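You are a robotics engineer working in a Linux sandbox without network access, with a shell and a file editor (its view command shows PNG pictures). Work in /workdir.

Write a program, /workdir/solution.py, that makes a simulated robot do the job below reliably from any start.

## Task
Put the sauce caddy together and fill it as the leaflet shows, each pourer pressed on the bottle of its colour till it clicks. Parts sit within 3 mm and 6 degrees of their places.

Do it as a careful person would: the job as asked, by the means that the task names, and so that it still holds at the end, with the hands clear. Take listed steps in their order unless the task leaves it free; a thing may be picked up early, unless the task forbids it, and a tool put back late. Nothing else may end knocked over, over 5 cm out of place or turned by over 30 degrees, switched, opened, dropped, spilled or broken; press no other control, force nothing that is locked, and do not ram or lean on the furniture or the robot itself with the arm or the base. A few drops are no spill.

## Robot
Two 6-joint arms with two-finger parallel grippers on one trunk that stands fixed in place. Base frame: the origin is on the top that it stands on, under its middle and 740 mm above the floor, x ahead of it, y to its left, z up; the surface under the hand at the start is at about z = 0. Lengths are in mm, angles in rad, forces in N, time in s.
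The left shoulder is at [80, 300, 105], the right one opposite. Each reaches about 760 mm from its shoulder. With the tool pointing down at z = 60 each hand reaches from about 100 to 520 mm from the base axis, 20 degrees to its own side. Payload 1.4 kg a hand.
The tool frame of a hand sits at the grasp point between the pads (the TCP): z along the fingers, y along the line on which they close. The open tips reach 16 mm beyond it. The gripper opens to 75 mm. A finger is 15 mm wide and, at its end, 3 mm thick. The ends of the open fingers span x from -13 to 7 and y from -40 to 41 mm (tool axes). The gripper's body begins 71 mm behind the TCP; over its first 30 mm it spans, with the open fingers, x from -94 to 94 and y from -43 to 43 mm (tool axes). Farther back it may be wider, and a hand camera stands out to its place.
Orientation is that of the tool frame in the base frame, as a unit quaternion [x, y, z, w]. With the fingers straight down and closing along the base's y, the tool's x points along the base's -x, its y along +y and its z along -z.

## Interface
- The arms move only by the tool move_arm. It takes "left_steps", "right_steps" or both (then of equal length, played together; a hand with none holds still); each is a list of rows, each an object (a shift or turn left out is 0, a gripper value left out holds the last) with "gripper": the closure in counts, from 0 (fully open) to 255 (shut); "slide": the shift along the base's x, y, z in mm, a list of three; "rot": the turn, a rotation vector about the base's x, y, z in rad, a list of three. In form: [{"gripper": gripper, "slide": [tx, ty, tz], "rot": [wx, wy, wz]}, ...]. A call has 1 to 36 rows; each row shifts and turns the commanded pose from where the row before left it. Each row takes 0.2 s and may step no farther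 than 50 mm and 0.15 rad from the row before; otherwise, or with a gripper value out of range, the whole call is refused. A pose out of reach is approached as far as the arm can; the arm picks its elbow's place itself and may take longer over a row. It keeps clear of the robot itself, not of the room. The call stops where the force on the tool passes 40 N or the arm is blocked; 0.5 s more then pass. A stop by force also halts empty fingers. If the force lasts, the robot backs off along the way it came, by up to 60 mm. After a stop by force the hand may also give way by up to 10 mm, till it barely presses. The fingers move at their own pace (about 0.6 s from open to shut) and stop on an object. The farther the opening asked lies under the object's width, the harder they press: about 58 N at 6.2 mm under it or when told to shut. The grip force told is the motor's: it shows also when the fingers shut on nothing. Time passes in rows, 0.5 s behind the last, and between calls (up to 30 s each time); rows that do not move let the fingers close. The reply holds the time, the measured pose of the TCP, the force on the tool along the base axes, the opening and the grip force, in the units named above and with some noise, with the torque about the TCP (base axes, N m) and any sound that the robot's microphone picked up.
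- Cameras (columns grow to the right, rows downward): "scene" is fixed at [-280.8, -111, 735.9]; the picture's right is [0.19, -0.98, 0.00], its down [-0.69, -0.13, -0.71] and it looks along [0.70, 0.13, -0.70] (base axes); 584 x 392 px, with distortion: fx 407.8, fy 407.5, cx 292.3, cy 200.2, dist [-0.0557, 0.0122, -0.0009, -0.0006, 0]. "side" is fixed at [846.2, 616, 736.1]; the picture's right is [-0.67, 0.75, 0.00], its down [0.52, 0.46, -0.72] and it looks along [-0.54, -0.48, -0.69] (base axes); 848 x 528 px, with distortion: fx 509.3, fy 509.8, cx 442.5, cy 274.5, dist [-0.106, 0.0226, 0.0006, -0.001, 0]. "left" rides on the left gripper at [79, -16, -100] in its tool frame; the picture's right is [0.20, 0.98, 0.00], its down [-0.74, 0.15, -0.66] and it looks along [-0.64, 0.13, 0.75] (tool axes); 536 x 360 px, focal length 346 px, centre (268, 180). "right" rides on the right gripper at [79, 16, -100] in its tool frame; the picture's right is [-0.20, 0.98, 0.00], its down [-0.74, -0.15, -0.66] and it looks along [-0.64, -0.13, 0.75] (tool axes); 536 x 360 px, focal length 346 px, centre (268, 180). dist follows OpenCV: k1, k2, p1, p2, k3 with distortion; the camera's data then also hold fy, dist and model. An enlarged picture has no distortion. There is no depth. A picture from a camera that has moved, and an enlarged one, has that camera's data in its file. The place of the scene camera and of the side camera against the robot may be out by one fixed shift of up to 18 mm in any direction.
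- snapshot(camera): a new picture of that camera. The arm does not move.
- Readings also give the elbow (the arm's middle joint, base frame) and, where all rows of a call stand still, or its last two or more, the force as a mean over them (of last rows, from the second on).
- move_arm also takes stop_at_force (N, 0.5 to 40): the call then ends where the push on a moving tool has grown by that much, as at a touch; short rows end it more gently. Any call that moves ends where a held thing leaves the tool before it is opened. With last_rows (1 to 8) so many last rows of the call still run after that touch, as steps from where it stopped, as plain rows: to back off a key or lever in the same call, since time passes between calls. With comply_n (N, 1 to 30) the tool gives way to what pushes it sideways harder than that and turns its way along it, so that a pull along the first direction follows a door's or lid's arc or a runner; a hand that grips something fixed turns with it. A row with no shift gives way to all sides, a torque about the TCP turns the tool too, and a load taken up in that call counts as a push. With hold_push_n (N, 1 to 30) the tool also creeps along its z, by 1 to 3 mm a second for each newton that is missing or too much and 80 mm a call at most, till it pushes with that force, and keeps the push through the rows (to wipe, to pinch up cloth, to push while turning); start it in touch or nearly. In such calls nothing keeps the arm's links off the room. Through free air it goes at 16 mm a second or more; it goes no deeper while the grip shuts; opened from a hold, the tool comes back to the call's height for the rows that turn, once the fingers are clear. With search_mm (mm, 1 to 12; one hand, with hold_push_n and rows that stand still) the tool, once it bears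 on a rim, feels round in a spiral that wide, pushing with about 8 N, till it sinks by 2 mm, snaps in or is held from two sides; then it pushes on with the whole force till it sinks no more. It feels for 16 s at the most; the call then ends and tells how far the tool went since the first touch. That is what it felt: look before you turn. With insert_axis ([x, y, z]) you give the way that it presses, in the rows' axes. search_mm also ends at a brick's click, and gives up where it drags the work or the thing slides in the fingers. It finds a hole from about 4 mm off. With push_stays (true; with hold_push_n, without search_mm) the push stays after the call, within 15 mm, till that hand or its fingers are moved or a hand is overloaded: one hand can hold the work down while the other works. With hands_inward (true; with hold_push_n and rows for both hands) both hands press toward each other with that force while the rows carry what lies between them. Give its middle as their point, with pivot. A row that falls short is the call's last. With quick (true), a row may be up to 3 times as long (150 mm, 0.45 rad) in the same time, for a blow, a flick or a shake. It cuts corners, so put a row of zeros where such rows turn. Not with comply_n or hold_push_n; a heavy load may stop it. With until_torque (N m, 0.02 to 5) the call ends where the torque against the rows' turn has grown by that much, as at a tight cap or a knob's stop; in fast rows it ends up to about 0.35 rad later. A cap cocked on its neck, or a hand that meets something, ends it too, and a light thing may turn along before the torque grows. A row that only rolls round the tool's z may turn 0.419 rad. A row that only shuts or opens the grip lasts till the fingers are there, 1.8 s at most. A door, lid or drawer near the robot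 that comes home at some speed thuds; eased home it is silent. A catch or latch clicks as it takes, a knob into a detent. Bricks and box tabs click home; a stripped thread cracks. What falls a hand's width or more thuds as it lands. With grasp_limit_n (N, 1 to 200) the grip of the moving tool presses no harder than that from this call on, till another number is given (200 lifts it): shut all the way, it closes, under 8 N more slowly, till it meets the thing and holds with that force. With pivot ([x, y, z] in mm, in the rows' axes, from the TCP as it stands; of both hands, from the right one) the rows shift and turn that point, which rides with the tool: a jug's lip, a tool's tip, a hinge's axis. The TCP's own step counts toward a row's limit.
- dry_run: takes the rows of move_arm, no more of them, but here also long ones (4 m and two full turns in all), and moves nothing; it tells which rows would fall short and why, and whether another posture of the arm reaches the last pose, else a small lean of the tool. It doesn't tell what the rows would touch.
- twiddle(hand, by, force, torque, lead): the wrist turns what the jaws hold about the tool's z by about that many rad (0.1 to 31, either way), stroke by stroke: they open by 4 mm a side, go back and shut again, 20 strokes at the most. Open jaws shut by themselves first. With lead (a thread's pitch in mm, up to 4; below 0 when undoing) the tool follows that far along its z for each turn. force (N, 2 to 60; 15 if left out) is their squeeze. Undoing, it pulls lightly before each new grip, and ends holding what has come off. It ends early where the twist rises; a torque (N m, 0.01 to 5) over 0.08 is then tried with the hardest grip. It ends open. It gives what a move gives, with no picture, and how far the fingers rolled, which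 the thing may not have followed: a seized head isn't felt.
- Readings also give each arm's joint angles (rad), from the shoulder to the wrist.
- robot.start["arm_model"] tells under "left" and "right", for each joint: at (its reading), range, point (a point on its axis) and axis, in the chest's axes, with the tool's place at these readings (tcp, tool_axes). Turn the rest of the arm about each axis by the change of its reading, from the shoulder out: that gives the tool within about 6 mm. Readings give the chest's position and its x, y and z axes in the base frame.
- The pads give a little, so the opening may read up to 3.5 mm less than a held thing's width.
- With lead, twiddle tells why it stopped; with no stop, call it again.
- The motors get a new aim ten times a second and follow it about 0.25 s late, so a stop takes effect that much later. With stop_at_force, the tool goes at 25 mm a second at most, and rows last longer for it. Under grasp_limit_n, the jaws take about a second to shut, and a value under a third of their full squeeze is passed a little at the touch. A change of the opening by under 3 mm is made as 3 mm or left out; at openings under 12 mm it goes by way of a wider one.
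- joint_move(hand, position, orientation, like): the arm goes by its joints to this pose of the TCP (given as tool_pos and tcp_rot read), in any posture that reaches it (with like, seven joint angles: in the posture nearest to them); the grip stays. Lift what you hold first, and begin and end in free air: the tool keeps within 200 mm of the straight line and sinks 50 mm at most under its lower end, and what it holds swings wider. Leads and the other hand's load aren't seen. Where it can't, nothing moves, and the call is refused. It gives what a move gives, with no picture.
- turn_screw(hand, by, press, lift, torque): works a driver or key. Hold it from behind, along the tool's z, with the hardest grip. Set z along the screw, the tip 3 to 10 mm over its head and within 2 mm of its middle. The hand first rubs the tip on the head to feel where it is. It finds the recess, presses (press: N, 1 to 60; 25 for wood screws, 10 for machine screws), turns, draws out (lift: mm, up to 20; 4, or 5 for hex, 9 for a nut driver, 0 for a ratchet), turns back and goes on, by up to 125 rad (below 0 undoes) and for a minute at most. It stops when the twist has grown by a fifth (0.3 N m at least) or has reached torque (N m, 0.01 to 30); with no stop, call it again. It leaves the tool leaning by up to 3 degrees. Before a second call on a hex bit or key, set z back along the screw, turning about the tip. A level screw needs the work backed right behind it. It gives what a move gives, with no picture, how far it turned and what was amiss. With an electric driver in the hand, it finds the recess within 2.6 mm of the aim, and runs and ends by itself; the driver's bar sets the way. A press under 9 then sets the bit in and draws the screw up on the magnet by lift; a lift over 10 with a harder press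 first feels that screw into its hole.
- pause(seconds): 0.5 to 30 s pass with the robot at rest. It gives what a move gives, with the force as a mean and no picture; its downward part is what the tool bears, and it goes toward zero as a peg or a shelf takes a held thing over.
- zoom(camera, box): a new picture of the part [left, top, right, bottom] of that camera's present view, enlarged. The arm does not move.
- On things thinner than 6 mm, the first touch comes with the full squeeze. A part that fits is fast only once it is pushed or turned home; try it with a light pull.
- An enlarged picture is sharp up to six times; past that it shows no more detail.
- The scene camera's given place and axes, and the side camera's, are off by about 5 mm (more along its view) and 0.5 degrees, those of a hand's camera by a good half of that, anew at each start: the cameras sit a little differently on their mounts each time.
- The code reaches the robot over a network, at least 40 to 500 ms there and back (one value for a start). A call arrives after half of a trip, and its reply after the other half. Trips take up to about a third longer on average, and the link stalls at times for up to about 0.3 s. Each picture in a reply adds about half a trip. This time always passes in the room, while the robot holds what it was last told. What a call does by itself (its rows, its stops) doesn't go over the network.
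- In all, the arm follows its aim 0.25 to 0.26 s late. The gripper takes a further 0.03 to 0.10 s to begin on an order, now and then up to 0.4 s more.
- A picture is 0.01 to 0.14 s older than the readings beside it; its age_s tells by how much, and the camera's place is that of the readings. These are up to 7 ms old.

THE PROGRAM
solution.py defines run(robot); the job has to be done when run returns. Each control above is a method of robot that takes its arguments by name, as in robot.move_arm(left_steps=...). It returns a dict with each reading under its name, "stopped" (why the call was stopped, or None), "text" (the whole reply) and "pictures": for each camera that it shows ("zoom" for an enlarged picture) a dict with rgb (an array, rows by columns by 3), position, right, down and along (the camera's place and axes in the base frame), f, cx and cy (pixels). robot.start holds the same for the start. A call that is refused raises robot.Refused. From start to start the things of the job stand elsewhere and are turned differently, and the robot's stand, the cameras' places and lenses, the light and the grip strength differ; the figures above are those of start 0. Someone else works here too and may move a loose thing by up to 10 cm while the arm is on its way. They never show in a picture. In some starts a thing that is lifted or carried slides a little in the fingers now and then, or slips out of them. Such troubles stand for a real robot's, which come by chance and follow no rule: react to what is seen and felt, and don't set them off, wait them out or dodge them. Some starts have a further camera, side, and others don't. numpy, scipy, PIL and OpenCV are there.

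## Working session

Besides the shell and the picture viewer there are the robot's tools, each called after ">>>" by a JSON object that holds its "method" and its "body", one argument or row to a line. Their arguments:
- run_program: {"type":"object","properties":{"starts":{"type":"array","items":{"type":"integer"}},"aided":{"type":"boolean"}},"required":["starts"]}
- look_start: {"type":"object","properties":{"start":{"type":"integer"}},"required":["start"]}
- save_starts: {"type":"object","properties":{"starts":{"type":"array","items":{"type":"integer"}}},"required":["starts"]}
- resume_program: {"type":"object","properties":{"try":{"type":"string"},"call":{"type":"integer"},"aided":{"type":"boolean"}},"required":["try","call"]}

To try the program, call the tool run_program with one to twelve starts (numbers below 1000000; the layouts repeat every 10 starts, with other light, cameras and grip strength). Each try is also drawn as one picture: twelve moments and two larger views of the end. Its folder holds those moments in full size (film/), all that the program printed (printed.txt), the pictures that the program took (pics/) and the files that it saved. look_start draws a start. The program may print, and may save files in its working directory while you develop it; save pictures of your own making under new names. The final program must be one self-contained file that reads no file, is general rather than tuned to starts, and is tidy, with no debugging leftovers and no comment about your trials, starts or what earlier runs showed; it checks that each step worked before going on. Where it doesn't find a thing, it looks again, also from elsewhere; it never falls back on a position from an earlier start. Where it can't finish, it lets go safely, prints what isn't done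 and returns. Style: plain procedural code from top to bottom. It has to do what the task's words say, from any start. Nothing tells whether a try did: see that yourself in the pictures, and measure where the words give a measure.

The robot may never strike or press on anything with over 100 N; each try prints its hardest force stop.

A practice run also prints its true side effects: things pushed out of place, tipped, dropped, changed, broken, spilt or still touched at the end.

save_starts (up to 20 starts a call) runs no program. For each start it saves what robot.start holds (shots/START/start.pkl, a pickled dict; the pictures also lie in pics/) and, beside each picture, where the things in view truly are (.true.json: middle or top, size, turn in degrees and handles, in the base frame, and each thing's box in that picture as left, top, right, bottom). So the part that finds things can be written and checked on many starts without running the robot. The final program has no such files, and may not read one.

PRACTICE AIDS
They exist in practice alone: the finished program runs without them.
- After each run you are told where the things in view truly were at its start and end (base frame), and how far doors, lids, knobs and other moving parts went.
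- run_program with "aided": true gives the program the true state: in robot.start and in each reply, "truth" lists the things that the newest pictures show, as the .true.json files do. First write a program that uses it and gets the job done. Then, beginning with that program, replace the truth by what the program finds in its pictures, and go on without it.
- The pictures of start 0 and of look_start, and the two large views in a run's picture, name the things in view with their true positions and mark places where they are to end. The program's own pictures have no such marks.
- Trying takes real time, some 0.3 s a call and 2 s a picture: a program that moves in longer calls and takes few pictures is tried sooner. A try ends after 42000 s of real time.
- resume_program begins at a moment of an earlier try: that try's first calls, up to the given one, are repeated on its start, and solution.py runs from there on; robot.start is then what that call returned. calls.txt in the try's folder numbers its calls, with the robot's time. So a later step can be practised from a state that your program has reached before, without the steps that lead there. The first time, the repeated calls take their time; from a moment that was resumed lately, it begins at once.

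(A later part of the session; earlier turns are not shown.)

```bash
cd /workdir; ls; wc -l src/*; cat build.sh
```

```text
__pycache__
build.sh
dev
e_tmp.py
ed.py
exp.txt
lg.sh
m.png
m0.png
m1.png
pics
rect.py
rect2.py
runs
shots
solution.py
src
src_015
src_020
src_024
src_026
src_027
src_028
start0
tab.py
two.sh
   138 src/a_head.py
   211 src/b_things.py
    81 src/c_arms.py
   180 src/d_belief.py
   109 src/dbg.py
   583 src/e_vision.py
    43 src/extra_body.py
    27 src/extra_drop.py
    15 src/extra_fake.py
    19 src/extra_models.py
    32 src/extra_peck.py
     6 src/extra_probe.py
    31 src/extra_servo.py
    73 src/extra_spill.py
   303 src/f_motion.py
   145 src/g_survey.py
   335 src/h_plan.py
   296 src/i_skills.py
   191 src/z_run.py
  2818 total
#!/bin/bash
# build.sh [dbg] [extra file]
cd /workdir/src
if [ "$1" = dbg ]; then cat [a-z]_*.py $2 dbg.py > ../solution.py; else cat [a-z]_*.py | grep -vE '^\s*(say|relative)\(' | python3 -c "
import sys,re
print(re.sub(r'\n{4,}','\n\n\n',sys.stdin.read()).rstrip())" > ../solution.py; fi
cat [a-z]_*.py > ../dev/lib.py
python3 -m py_compile ../solution.py
```

```bash
cd /workdir; cat src/z_run.py; cat src/a_head.py src/b_things.py
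```

```text
# ------------------------------------------------------------------ the job

def put_down(name):
    """Get rid of a held thing: a board into the holder, the rest onto the table, or else into the other hand."""
    carrier, places = ("holder", [IN_HOLDER[name]]) if name in BOARDS else (None, free_spots(name, 20))
    costs = [leaving_costs(name, carrier, place).min() for place in places]
    if min(costs, default=np.inf) < 8 * DETOUR:
        deliver(name, carrier, places[np.argmin(costs)])
    else:
        hand_over(name)


def make_room(name):
    """Put the loose thing aside that is nearest to a fallen one."""
    points = apply(pose_of(name), MODELS[name]["skin"])
    gaps = {other: cdist(points, apply(pose_of(other), MODELS[other]["skin"])).min() for other in loose_things()}
    others = sorted((other for other in gaps if 0 < gaps[other] < 100), key=gaps.get)
    need(others, f"the {name} can't be taken as it lies")
    put_aside(others[0], points.mean(0) + 90 * np.c_[COMPASS, np.zeros(12)])


def advance(name):
    """Take the next step that brings a part to its place."""
    carrier, place = PLACES[name]
    for hand in SIDE:
        held = held_by(hand)
        if held:
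            fits = held in (name, carrier) and leaving_costs(held, *PLACES[held]).min() < 8 * DETOUR
            return deliver(held, *PLACES[held]) if fits else put_down(held)
    need(not is_lost(name) and not is_lost(carrier), f"the {name} or its place was not found")
    cost = best_transfer(name, carrier, place)[0]
    if cost > DETOUR:
        free_cost, hand, take, leave = best_transfer(name, carrier, place, loose_things())
        if free_cost + DETOUR < cost:
            ways, opening = np.stack([take, leave]), MODELS[name]["grip"] + SPARE_TO_TAKE
            others = blockers(hand, ways, opening, [other for other in loose_things() if other != name])
            if others and free_cost + DETOUR * len(others) < cost:
                aside_cost, spot = best_stopover(others[0], hand_points(hand, ways, opening))
                if aside_cost < np.inf:
                    return transfer(others[0], None, spot)
        if name not in BOARDS:
            relay_cost, spot = best_stopover(name)
            if relay_cost + DETOUR / 2 < cost:
                return transfer(name, None, spot)
        if has_fallen(name):
            hold_cost, hand, tool = best_hold(name)
            say('plan hold', name, hand, 'cost %.1f instead of %.1f' % (hold_cost, cost))
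            if hold_cost + DETOUR < cost:
                pick_up(name, hand, tool, clear_height(rests_on[name]) + 10)
                return hand_over(name)
            if cost == np.inf:
                return make_room(name)
    if cost == np.inf:
        rig["doubtful"].add(name)
        arrange()
    return transfer(name, carrier, place)


def still_there(name, pictures):
    """Check a thing, and if it seems to be gone, again from near by."""
    verdict = check(name, pictures)
    if verdict or verdict is None and name not in rig["doubtful"]:
        return True
    views = close_ups([name])
    for hand in sorted(SIDE, key=lambda hand: -SIDE[hand] * pose_of(name)[1, 3]):
        views += filter(None, [closer_view(hand, name)])
        if check(name, views):
            return True
    pictures += views
    return False


def recover():
    """Find out how things stand after a setback."""
    for hand in SIDE:
        raised = shift(0, 0, 50) @ pose_of(hand)
        if raised[2, 3] < 220 and solve(hand, raised)[1] > 1:
            slide_to(hand, raised)
    for hand in SIDE:
        park(hand)
    pictures = tiles() + [take_picture(hand) for hand in SIDE]
    for name in MODELS:
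        if name != "leaflet" and not is_lost(name) and (rests_on[name] is None or name in rig["doubtful"]):
            if not still_there(name, pictures) and rests_on[name] not in SIDE and name not in rig["clicked"]:
                lose(name)
    rig["doubtful"].clear()
    rig["unknown"] = [over_the_table(160 if is_lost("handle board") else 100)]
    find_all(["caddy", "holder"] + BOARDS + SMALL, pictures, 4)
    rig["unknown"] = []


def keep_trying(amiss, step):
    """Repeat a step till little is amiss, and look again after each setback."""
    trouble, shaken = "it did not come right", False
    for attempt in range(16):
        try:
            if shaken:
                recover()
            shaken = False
            if amiss() < (0.5 if attempt < 3 else 0.6 if attempt < 6 else 0.9):
                return
            step()
        except Setback as setback:
            say('SETBACK', setback)
            trouble, shaken = str(setback), True
    need(not shaken and amiss() < 0.9, trouble)


def slide_over(name, goal):
    keep_trying(lambda: length(between(pose_of(name), goal) * (1, 1, 0, 0, 0, 100)) / 20, lambda: drag(name, goal))


def arrange():
    """Slide the caddy and the holder to where the rest of the job is in reach, if they are not there."""
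    holder_pose = choose_holder_pose()
    slide_over("caddy", choose_caddy_pose(holder_pose))
    slide_over("holder", holder_pose)


def fit(name):
    keep_trying(lambda: misplacement(name), lambda: advance(name))


def inspect():
    """Look at the filled caddy from several sides, and search for the parts that are not seen in it."""
    for hand in SIDE:
        park(hand)
    pictures = close_ups(["caddy", *PLACES])
    points = np.vstack([apply(pose_of(name), MODELS[name]["skin"][::3]) for name in PLACES])
    for hand in 3 * ["right"] + 3 * ["left"]:
        pictures += filter(None, [view_of(hand, points, 200, 380, 30, pictures)])
    for name in ["caddy", *PLACES]:
        unsettle(name, 0.5)
        if check(name, pictures) is False:
            rig["doubtful"].add(name)
    if rig["doubtful"]:
        recover()


def assemble():
    for hand in SIDE:
        draw_back(hand)
    try:
        survey()
    except Setback:
        say('SETBACK', 'in the survey')
        survey()
    holder_home = pose_of("holder")
    with suppress(Setback):
        arrange()
    for name in PLACES:
        fit(name)
        if name in POURERS:
            fit(PLACES[name][0])
        if name == BOARDS[-1] and far_from(pose_of("holder"), holder_home):
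            with suppress(Setback):
                slide_over("holder", holder_home)
    for share in (0.5, 0.5, 0.6, 0.6, 0.7, 0.9):
        with suppress(Setback):
            inspect()
        say('INSPECT', unfinished(share), np.array([3 * misplacement(name) for name in PLACES]))
        if not unfinished(share):
            break
        for name in unfinished(share):
            fit(name)


def withdraw(hand):
    """Set down what a hand may still hold, and park it."""
    with suppress(Setback):
        if held_by(hand):
            put_down(held_by(hand))
    with suppress(Setback):
        held = held_by(hand)
        if held:
            slide_to(hand, shift(0, 0, -pose_of(held)[2, 3] - 10) @ pose_of(hand), 5, stop_at_force=6)
            put(held, None, pose_of(held), on_table(5))
            let_go(held, hand, arms[hand]["opening"])
    with suppress(Setback):
        park(hand)


def run(robot):
    begin(robot)
    try:
        assemble()
    except Setback as trouble:
        print("Gave up:", trouble)
    for hand in sorted(SIDE, key=lambda hand: not held_by(hand)):
        withdraw(hand)
    print("Not done: " + ", ".join(unfinished()) if unfinished() else "The caddy is put together and filled.")
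"""Put the sauce caddy together and fill it as its leaflet shows.

Lengths are in mm, angles in rad, poses are 4x4 matrices. One Kalman filter holds
where the things are and how the arms and cameras err; it is fed by fitting the
outlines of the things to the pictures. Every grasp and path is planned against it.
"""
from contextlib import contextmanager, suppress
from functools import lru_cache

import cv2
import numpy as np
from scipy.ndimage import map_coordinates, uniform_filter
from scipy.sparse.csgraph import dijkstra
from scipy.spatial.distance import cdist
from scipy.spatial.transform import Rotation

# ------------------------------------------------------------------ geometry

X, Y, Z = 0, 1, 2


def rot(axis, angle):
    """Poses that turn by the given angles about a coordinate axis."""
    T = np.zeros(np.shape(angle) + (4, 4))
    i, j = (axis + 1) % 3, (axis + 2) % 3
    T[..., axis, axis] = T[..., 3, 3] = 1
    T[..., i, i] = T[..., j, j] = np.cos(angle)
    T[..., j, i] = np.sin(angle)
    T[..., i, j] = -T[..., j, i]
    return T


def shift(x, y, z):
    """Poses that shift by the given lengths."""
    T = np.zeros(np.broadcast(x, y, z).shape + (4, 4)) + np.eye(4)
    T[..., 0, 3], T[..., 1, 3], T[..., 2, 3] = x, y, z
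    return T


def inv(T):
    return np.linalg.inv(T)


def length(v):
    return np.sqrt((v * v).sum(-1))


def apply(T, points):
    return points @ np.swapaxes(T[..., :3, :3], -1, -2) + T[..., None, :3, 3]


def from_step(step):
    """The pose for a step: three shifts and a rotation vector."""
    T = shift(step[..., 0], step[..., 1], step[..., 2])
    T[..., :3, :3] = Rotation.from_rotvec(step[..., 3:]).as_matrix()
    return T


def to_step(T):
    return np.concatenate([T[..., :3, 3], Rotation.from_matrix(T[..., :3, :3]).as_rotvec()], -1)


def between(A, B):
    """The step from pose A to pose B along and about the outer axes."""
    step = to_step(B @ inv(A))
    step[..., :3] = B[..., :3, 3] - A[..., :3, 3]
    return step


def stepped(T, step):
    """A pose after a step along and about the outer axes."""
    moved = from_step(step) @ T
    moved[..., :3, 3] = T[..., :3, 3] + step[..., :3]
    return moved


def glide(A, B, count):
    """Poses on the straight way from A to B, both included."""
    return stepped(A, np.linspace(0, 1, count)[:, None] * between(A, B))


def heading(T):
    return np.arctan2(T[..., 1, 0] - T[..., 0, 1], T[..., 0, 0] + T[..., 1, 1])


def lean(T):
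    return np.arccos(np.clip(T[..., 2, 2], -1, 1))


def upright(T, z=0.0):
    return shift(T[0, 3], T[1, 3], z) @ rot(Z, heading(T))


def pointing(azimuth, tilt):
    """A tool with a level closing line, its fingers tilted from straight down towards the azimuth."""
    return rot(Z, azimuth) @ rot(Y, np.pi - tilt)


def grid(*ranges):
    return np.stack(np.meshgrid(*ranges, indexing="ij"), -1).reshape(-1, len(ranges)).astype(float)


def sigmas(mm, degrees):
    return np.r_[np.broadcast_to(mm, 3), np.radians(np.broadcast_to(degrees, 3))]


def box(low, high, frame=np.eye(4)):
    """A solid is (pose, half sizes, whether it is round)."""
    low, high = np.array(low, float), np.array(high, float)
    return frame @ shift(*(low + high) / 2), abs(high - low) / 2, False


def cylinder(radius, bottom, top, frame=np.eye(4)):
    return frame @ shift(0, 0, (bottom + top) / 2), np.array([radius, radius, (top - bottom) / 2]), True


def distance(points, solid):
    frame, half, is_round = solid
    p = (points - frame[:3, 3]) @ frame[:3, :3]
    d = np.stack([length(p[:, :2]), abs(p[:, 2])], 1) - half[1:] if is_round else abs(p) - half
    return length(np.maximum(d, 0)) + np.minimum(d.max(1), 0)


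def shadowed(points, eye, solid):
    """Which points the solid hides from the eye."""
    frame, half, is_round = solid
    half = half - 0.3
    p = (points - frame[:3, 3]) @ frame[:3, :3]
    ray = (eye - points) @ frame[:3, :3] + 1e-9
    enter, leave = (-np.sign(ray) * half - p) / ray, (np.sign(ray) * half - p) / ray
    if is_round:
        square = length(ray[:, :2]) ** 2
        middle = -(p * ray)[:, :2].sum(1) / square
        chord = np.sqrt(np.maximum(middle ** 2 - (length(p[:, :2]) ** 2 - half[0] ** 2) / square, 0))
        enter[:, 0], leave[:, 0] = middle - chord, middle + chord
    return np.minimum(leave.min(1), 1) > np.maximum(enter.max(1), 0)


# ------------------------------------------------------------------ the things

# Hues as (log red/green, log blue/green) against the grey of the table.
HUES = {"red": (1.0, -0.08), "blue": (-0.38, 0.47), "yellow": (0.26, -1.12), "green": (-0.44, -0.34),
        "bamboo": (0.25, -0.58), "pine": (0.165, -0.32), "walnut": (0.36, -0.2)}
ELEVATIONS = np.linspace(-1.4, 1.4, 11)


def along(lines, spacing):
    """Points along straight lines, and the direction of the line at each."""
    points, directions = [], []
    for a, b in np.array(lines, float):
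        count = max(1, int(length(b - a) / spacing))
        points.append(a + (np.arange(count)[:, None] + 0.5) / count * (b - a))
        directions.append(np.tile((b - a) / length(b - a), (count, 1)))
    return np.vstack(points), np.vstack(directions)


def prism(corners, front, back):
    """The edges of a polygon in x and z, drawn out along y."""
    lines = []
    for (x0, z0), (x1, z1) in zip(corners, corners[1:] + corners[:1]):
        lines += [((x0, y, z0), (x1, y, z1)) for y in (front, back)] + [((x0, front, z0), (x0, back, z0))]
    return lines


def rectangle(half, bottom, top):
    return [(-half, bottom), (half, bottom), (half, top), (-half, top)]


def mirrored(corners):
    return corners + [(-x, z) for x, z in reversed(corners)]


def angular_model(colour, lines, solids, skin, grasps, grip, turns):
    return dict(colour=colour, edges=along(lines, 3), solids=solids, skin=skin, paint=skin,
                grasps=np.array(grasps), grip=grip, turns=rot(Z, np.arange(turns) * 2 * np.pi / turns))


def round_model(colour, profile, rims, tiers, grasp_height, grip, painted=np.inf):
    """A thing that is round about z: its profile (radius, z), and which corners of that show as rims.

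    By its grasps it can be set in its place; its holds are for picking it up however it lies.
    """
    angle, (radius, _, shoulder) = np.arange(8) * np.pi / 4, tiers[0]
    skin = np.vstack([np.c_[r * np.cos(angle), r * np.sin(angle), np.full(8, z)]
                      for r, bottom, top in tiers for z in np.linspace(bottom, top, int((top - bottom) / 20) + 2)])
    grasps = shift(0, 0, grasp_height) @ pointing(0, np.radians(np.arange(-40, 61, 10)))
    height, tilt = grid(np.arange(8, shoulder - 7, 15), range(-165, 181, 15)).T
    holds = shift(0, 0, height) @ pointing(0, np.radians(tilt)) @ shift(0, 0, radius - 25)
    return dict(colour=colour, profile=np.array(profile, float), rims=rims, solids=[cylinder(*tier) for tier in tiers],
                skin=skin, paint=skin[skin[:, 2] < painted], grasps=grasps, grip=grip, holds=holds,
                turns=rot(Z, np.arange(36) * np.pi / 18))


def board_model(outlines, solids, skin, places, across):
    """A board is grasped by its faces at places (x, z, least tilt, most tilt).

    It can also be held so upside down, or, lying flat, by its edges at the given x.
    """
    grasps = [shift(x, 0, z) @ pointing(0, np.radians(tilt))
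              for x, z, least, most in places for tilt in range(least, most + 1, 5)]
    x, side, tilt = grid(across, (-1, 1), np.radians(range(-30, 31, 10))).T
    by_edges = shift(x, 1 - 16 * np.cos(tilt) - 7 * abs(np.sin(tilt)), 20.4) @ rot(X, np.pi / 2) @ pointing(0, tilt)
    holds = [grasps, shift(0, 0, skin[:, 2].max()) @ rot(X, np.pi) @ grasps, by_edges @ rot(Z, (side > 0) * np.pi)]
    lines = [line for corners in outlines for line in prism(corners, -3, 3)]
    return dict(angular_model("walnut", lines, solids, skin, grasps, 6, 2), holds=np.concatenate(holds))


def caddy_model():
    lines = prism(rectangle(93.7, 0.7, 46), -64.25, 64.25)
    solids, grasps = [box((-93.5, -64.25, 0), (93.5, 64.25, 6))], []
    for s in (-1, 1):
        lines += [((a, 56.2 * s, 46), (b, 56.2 * s, 46)) for a, b in ((-84, -35), (-24, 24), (35, 84))]
        lines += [((85.7 * s, a, 46), (85.7 * s, b, 46)) for a, b in ((-55, -5), (5, 55))]
        solids += [box((-93.5, 56.2 * s, 0), (93.5, 64.25 * s, 46)), box((85.7 * s, -64.25, 0), (93.5 * s, 64.25, 46))]
        for wall in (shift(0, 60.2 * s, 38), shift(89.5 * s, 0, 38) @ rot(Z, np.pi / 2)):
            grasps += [wall @ pointing(way, np.radians(tilt)) for way in (0, np.pi) for tilt in range(-30, 41, 10)]
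    skin = grid(np.linspace(-93.5, 93.5, 11), np.linspace(-64.25, 64.25, 8), (0, 23, 46))
    skin = skin[(abs(skin[:, :2]) > (93, 64)).any(1)]
    return angular_model("bamboo", lines, solids, skin, grasps, 8, 1)


def holder_model():
    lines, solids, grasps = prism(rectangle(60, 0.4, 4.8), -75, 75), [box((-60, -75, 0), (60, 75, 5))], []
    for s, y in grid((-1, 1), (-60, 0, 60)):
        for side in (-1, 1):
            lines += prism([(44 * s, 5), (56 * s, 5), (56 * s, 17), (44 * s, 17)], y + 3.7 * side, y + 9 * side)
            solids.append(box((44 * s, y + 3.7 * side, 5), (56 * s, y + 9 * side, 17)))
        grasps += [shift(56 * s, y, 24) @ pointing((s > 0) * np.pi, np.radians(tilt)) for tilt in range(20, 51, 5)]
    skin = grid(np.linspace(-60, 60, 7), np.linspace(-75, 75, 9), [5])
    return angular_model("pine", lines, solids, skin, grasps, 18, 1)


def divider_model():
    outlines = [mirrored([(59, 0.9), (59, 39.9), (4, 39.9), (4, 20.2)])]
    solids = [box((-59, -3, 0), (59, 3, 20)), box((-59, -3, 0), (-4, 3, 40)), box((4, -3, 0), (59, 3, 40))]
    skin = grid(np.linspace(-59, 59, 9), (-3, 3), (0, 20, 40))
    places = [(-42, 35, 0, 55), (-22, 33, -20, 55), (20, 33, -20, 20)]
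    return board_model(outlines, solids, skin, places, (-42, -20, 20, 42))


def handle_model():
    corners = [(25.5, 0.9), (25.5, 19.7), (33.6, 19.7), (33.6, 0.9), (88.5, 0.9), (88.5, 39.6), (45, 39.6), (45, 150)]
    solids = [box((-25.5, -3, 0), (25.5, 3, 20)), box((-88, -3, 20), (88, 3, 40)), box((-45, -3, 20), (45, 3, 110)),
              box((-45, -3, 136), (45, 3, 150))]
    for s in (-1, 1):
        solids += [box((33.5 * s, -3, 0), (88 * s, 3, 40)), box((33 * s, -3, 100), (45 * s, 3, 150))]
    skin = np.vstack([grid(np.linspace(-88, 88, 11), (-3, 3), (0, 20, 40)),
                      grid(np.linspace(-45, 45, 6), (-3, 3), (60, 80, 100, 150)), grid((-45, 45), (-3, 3), [125])])
    places = [(-37, 65, 55, 65), (-37, 80, 40, 70), (-37, 95, 15, 80), (0, 143, -20, 60)]
    return board_model([mirrored(corners), rectangle(33.2, 110, 135.7)], solids, skin, places, (-64, 64))


def leaflet_model():
    """The leaflet leans back from its front edge, with the wall right behind it. It has two rows of four drawings."""
    face = shift(0, -96, 0) @ rot(X, -np.pi / 6)
    solids = [box((-210, 0, 0), (210, 60, 306), face), box((-210, -70, 0), (210, 96, 30)),
              box((-3000, 92, 0), (3000, 200, 900))]
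    corners = apply(face, np.array([(x, 0, z) for x, z in rectangle(210, 0, 306)], float))
    drawings = (grid((-152, -51, 51, 152), [0], (58, 188))[:, None] + grid((-22, 0, 22), [0], (-12, 8))).reshape(-1, 3)
    paper = np.vstack([grid((-204, -101, 0, 101, 204), [0], (20, 100, 150, 228)),
                       grid(range(-180, 181, 60), [0], (8, 143)), grid((40, 110, 180), [0], [290])])
    round_it = np.vstack([grid((-235, 235), [0], (20, 80, 140, 200)), grid(range(-180, 181, 60), [0], [-25])])
    marks = [apply(face, points) for points in (drawings, paper, round_it)]
    lines = list(zip(corners, np.roll(corners, 1, 0)))
    return dict(angular_model("white", lines, solids, marks[1], [], 0, 1), marks=marks)


SAUCES = ("red", "blue", "yellow")
BOARDS = ["first divider", "second divider", "handle board"]
BOTTLES = [colour + " bottle" for colour in SAUCES]
POURERS = [colour + " pourer" for colour in SAUCES]
POTS = ["chilli pot", "pepper shaker", "toothpick pot"]
MODELS = {
    "leaflet": leaflet_model(), "caddy": caddy_model(), "holder": holder_model(),
    "first divider": divider_model(), "second divider": divider_model(), "handle board": handle_model(),
    "chilli pot": round_model(
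        "white", [(20, 0), (22, 2), (22.1, 58.4), (22.5, 58.5), (22.5, 62.5),
                  (5, 69), (6.6, 72.9), (6.6, 76.8), (5, 78)],
        [1, 4, 7], [(22, 0, 62.5), (13, 62, 66), (6, 66, 78)], 60, 44),
    "pepper shaker": round_model(
        "black", [(20, 0), (21.9, 1.8), (21.9, 66.5), (21.2, 67), (21.2, 72.5), (20.2, 74.3), (17, 76.5), (8, 78.5)],
        [1, 2], [(22, 0, 66), (21, 65, 73), (17, 73, 76.5)], 60, 44, 60),
    "toothpick pot": round_model(
        "green", [(20, 0), (22, 1.8), (21.8, 60.2), (21.6, 60.3), (21.5, 68.7), (19.5, 70.5), (2.75, 70.5)],
        [1, 2, 6], [(21.7, 0, 68), (20, 68, 70)], 60, 44, 60),
}
for sauce in SAUCES:
    MODELS[sauce + " bottle"] = round_model(
        sauce, [(20, 0), (21.9, 2), (21.9, 66.7), (9.9, 88.8), (10, 102.5), (8.5, 104.2), (6.75, 104.2)],
        [1, 4, 6], [(22, 0, 67), (18, 67, 74), (14, 74, 81), (10, 81, 102.5)], 64, 44)
    MODELS[sauce + " pourer"] = round_model(
        sauce, [(14, 0), (14.5, 0.3), (14.55, 15.8), (13, 16.9), (5.9, 16.9), (3.5, 30.2), (2, 30.2)],
        [1, 2, 6], [(14.5, 0, 16), (3.7, 16, 30)], 19, 29)

# Where the boards stand in their holder, and where the leaflet puts each part: (on what, pose).
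# The caddy's label is on its -y side.
IN_HOLDER = dict(zip(BOARDS, shift(0, (-60, 0, 60), 5)))
SLOTS = shift((-29.5, 29.5), 0, 6) @ rot(Z, np.pi / 2)
PLACES = {"first divider": ("caddy", SLOTS[0]), "second divider": ("caddy", SLOTS[1]),
          "handle board": ("caddy", shift(0, 0, 6))}
PLACES.update({name: ("caddy", shift(x, 29.5, 6)) for name, x in zip(BOTTLES, (-59, 0, 59))})
PLACES.update({name: (bottle, shift(0, 0, 91.5)) for name, bottle in zip(POURERS, BOTTLES)})
PLACES.update({name: ("caddy", shift(x, -29.5, 6)) for name, x in zip(POTS, (-59, 0, 59))})


def outline(name, eye):
    """Points on the lines that a thing shows to an eye in its own frame, and their directions."""
    model = MODELS[name]
    if "edges" in model:
        return model["edges"]
    lines, bearing, profile = [], np.arctan2(eye[1], eye[0]), model["profile"]
    radius, height = profile[:-1].T
    flare, rise = np.diff(profile, axis=0).T
    # A stretch of the profile faces the eye where the cosine of the angle from the bearing is above its graze.
    grazes = (radius + flare * (eye[2] - height) / np.maximum(rise, 1e-6)) / length(eye[:2])
    for k, graze in enumerate(grazes):
        if rise[k] > 4 and abs(graze) < 1:
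            for a in bearing + np.arccos(graze) * np.array([-1, 1]):
                lines.append([(r * np.cos(a), r * np.sin(a), z) for r, z in profile[k:k + 2]])
        r, z = profile[k + 1]
        angle = np.linspace(0, 2 * np.pi, int(2.5 * r) + 12)
        rim = np.c_[r * np.cos(bearing + angle), r * np.sin(bearing + angle), np.full(len(angle), z)]
        facing = np.cos((angle[1:] + angle[:-1]) / 2)[:, None] > grazes[k:k + 2]
        shown = facing.any(1) if k + 1 in model["rims"] else facing[:, -1] & ~facing[:, 0]
        lines += list(zip(rim[:-1][shown], rim[1:][shown]))
    return along(lines, 2)


@lru_cache(maxsize=None)
def contours(name):
    """For each of the elevations, 60 points of a thing's outline as seen from there, and their directions."""
    views = [outline(name, 300 * np.array([np.cos(elevation), 0, np.sin(elevation)])) for elevation in ELEVATIONS]
    return np.array([[part[np.linspace(0, len(part) - 1, 60).astype(int)] for part in view] for view in views])


@lru_cache(maxsize=None)
def shell(name):
    """Points spread just under the coloured surface of a thing."""
    model = MODELS[name]
    points = grid(*[np.arange(low + 1.5, high, 3) for low, high in zip(model["paint"].min(0), model["paint"].max(0))])
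    depth = -np.min([distance(points, solid) for solid in model["solids"]], 0)
    return chance.permutation(points[(depth > 1) & (depth < 5)])[:80]


def width_at(name, grasp):
    """How wide a thing is between the fingers."""
    return 39 if name in BOARDS and abs(grasp[2, 1]) > 0.5 else MODELS[name]["grip"]
```

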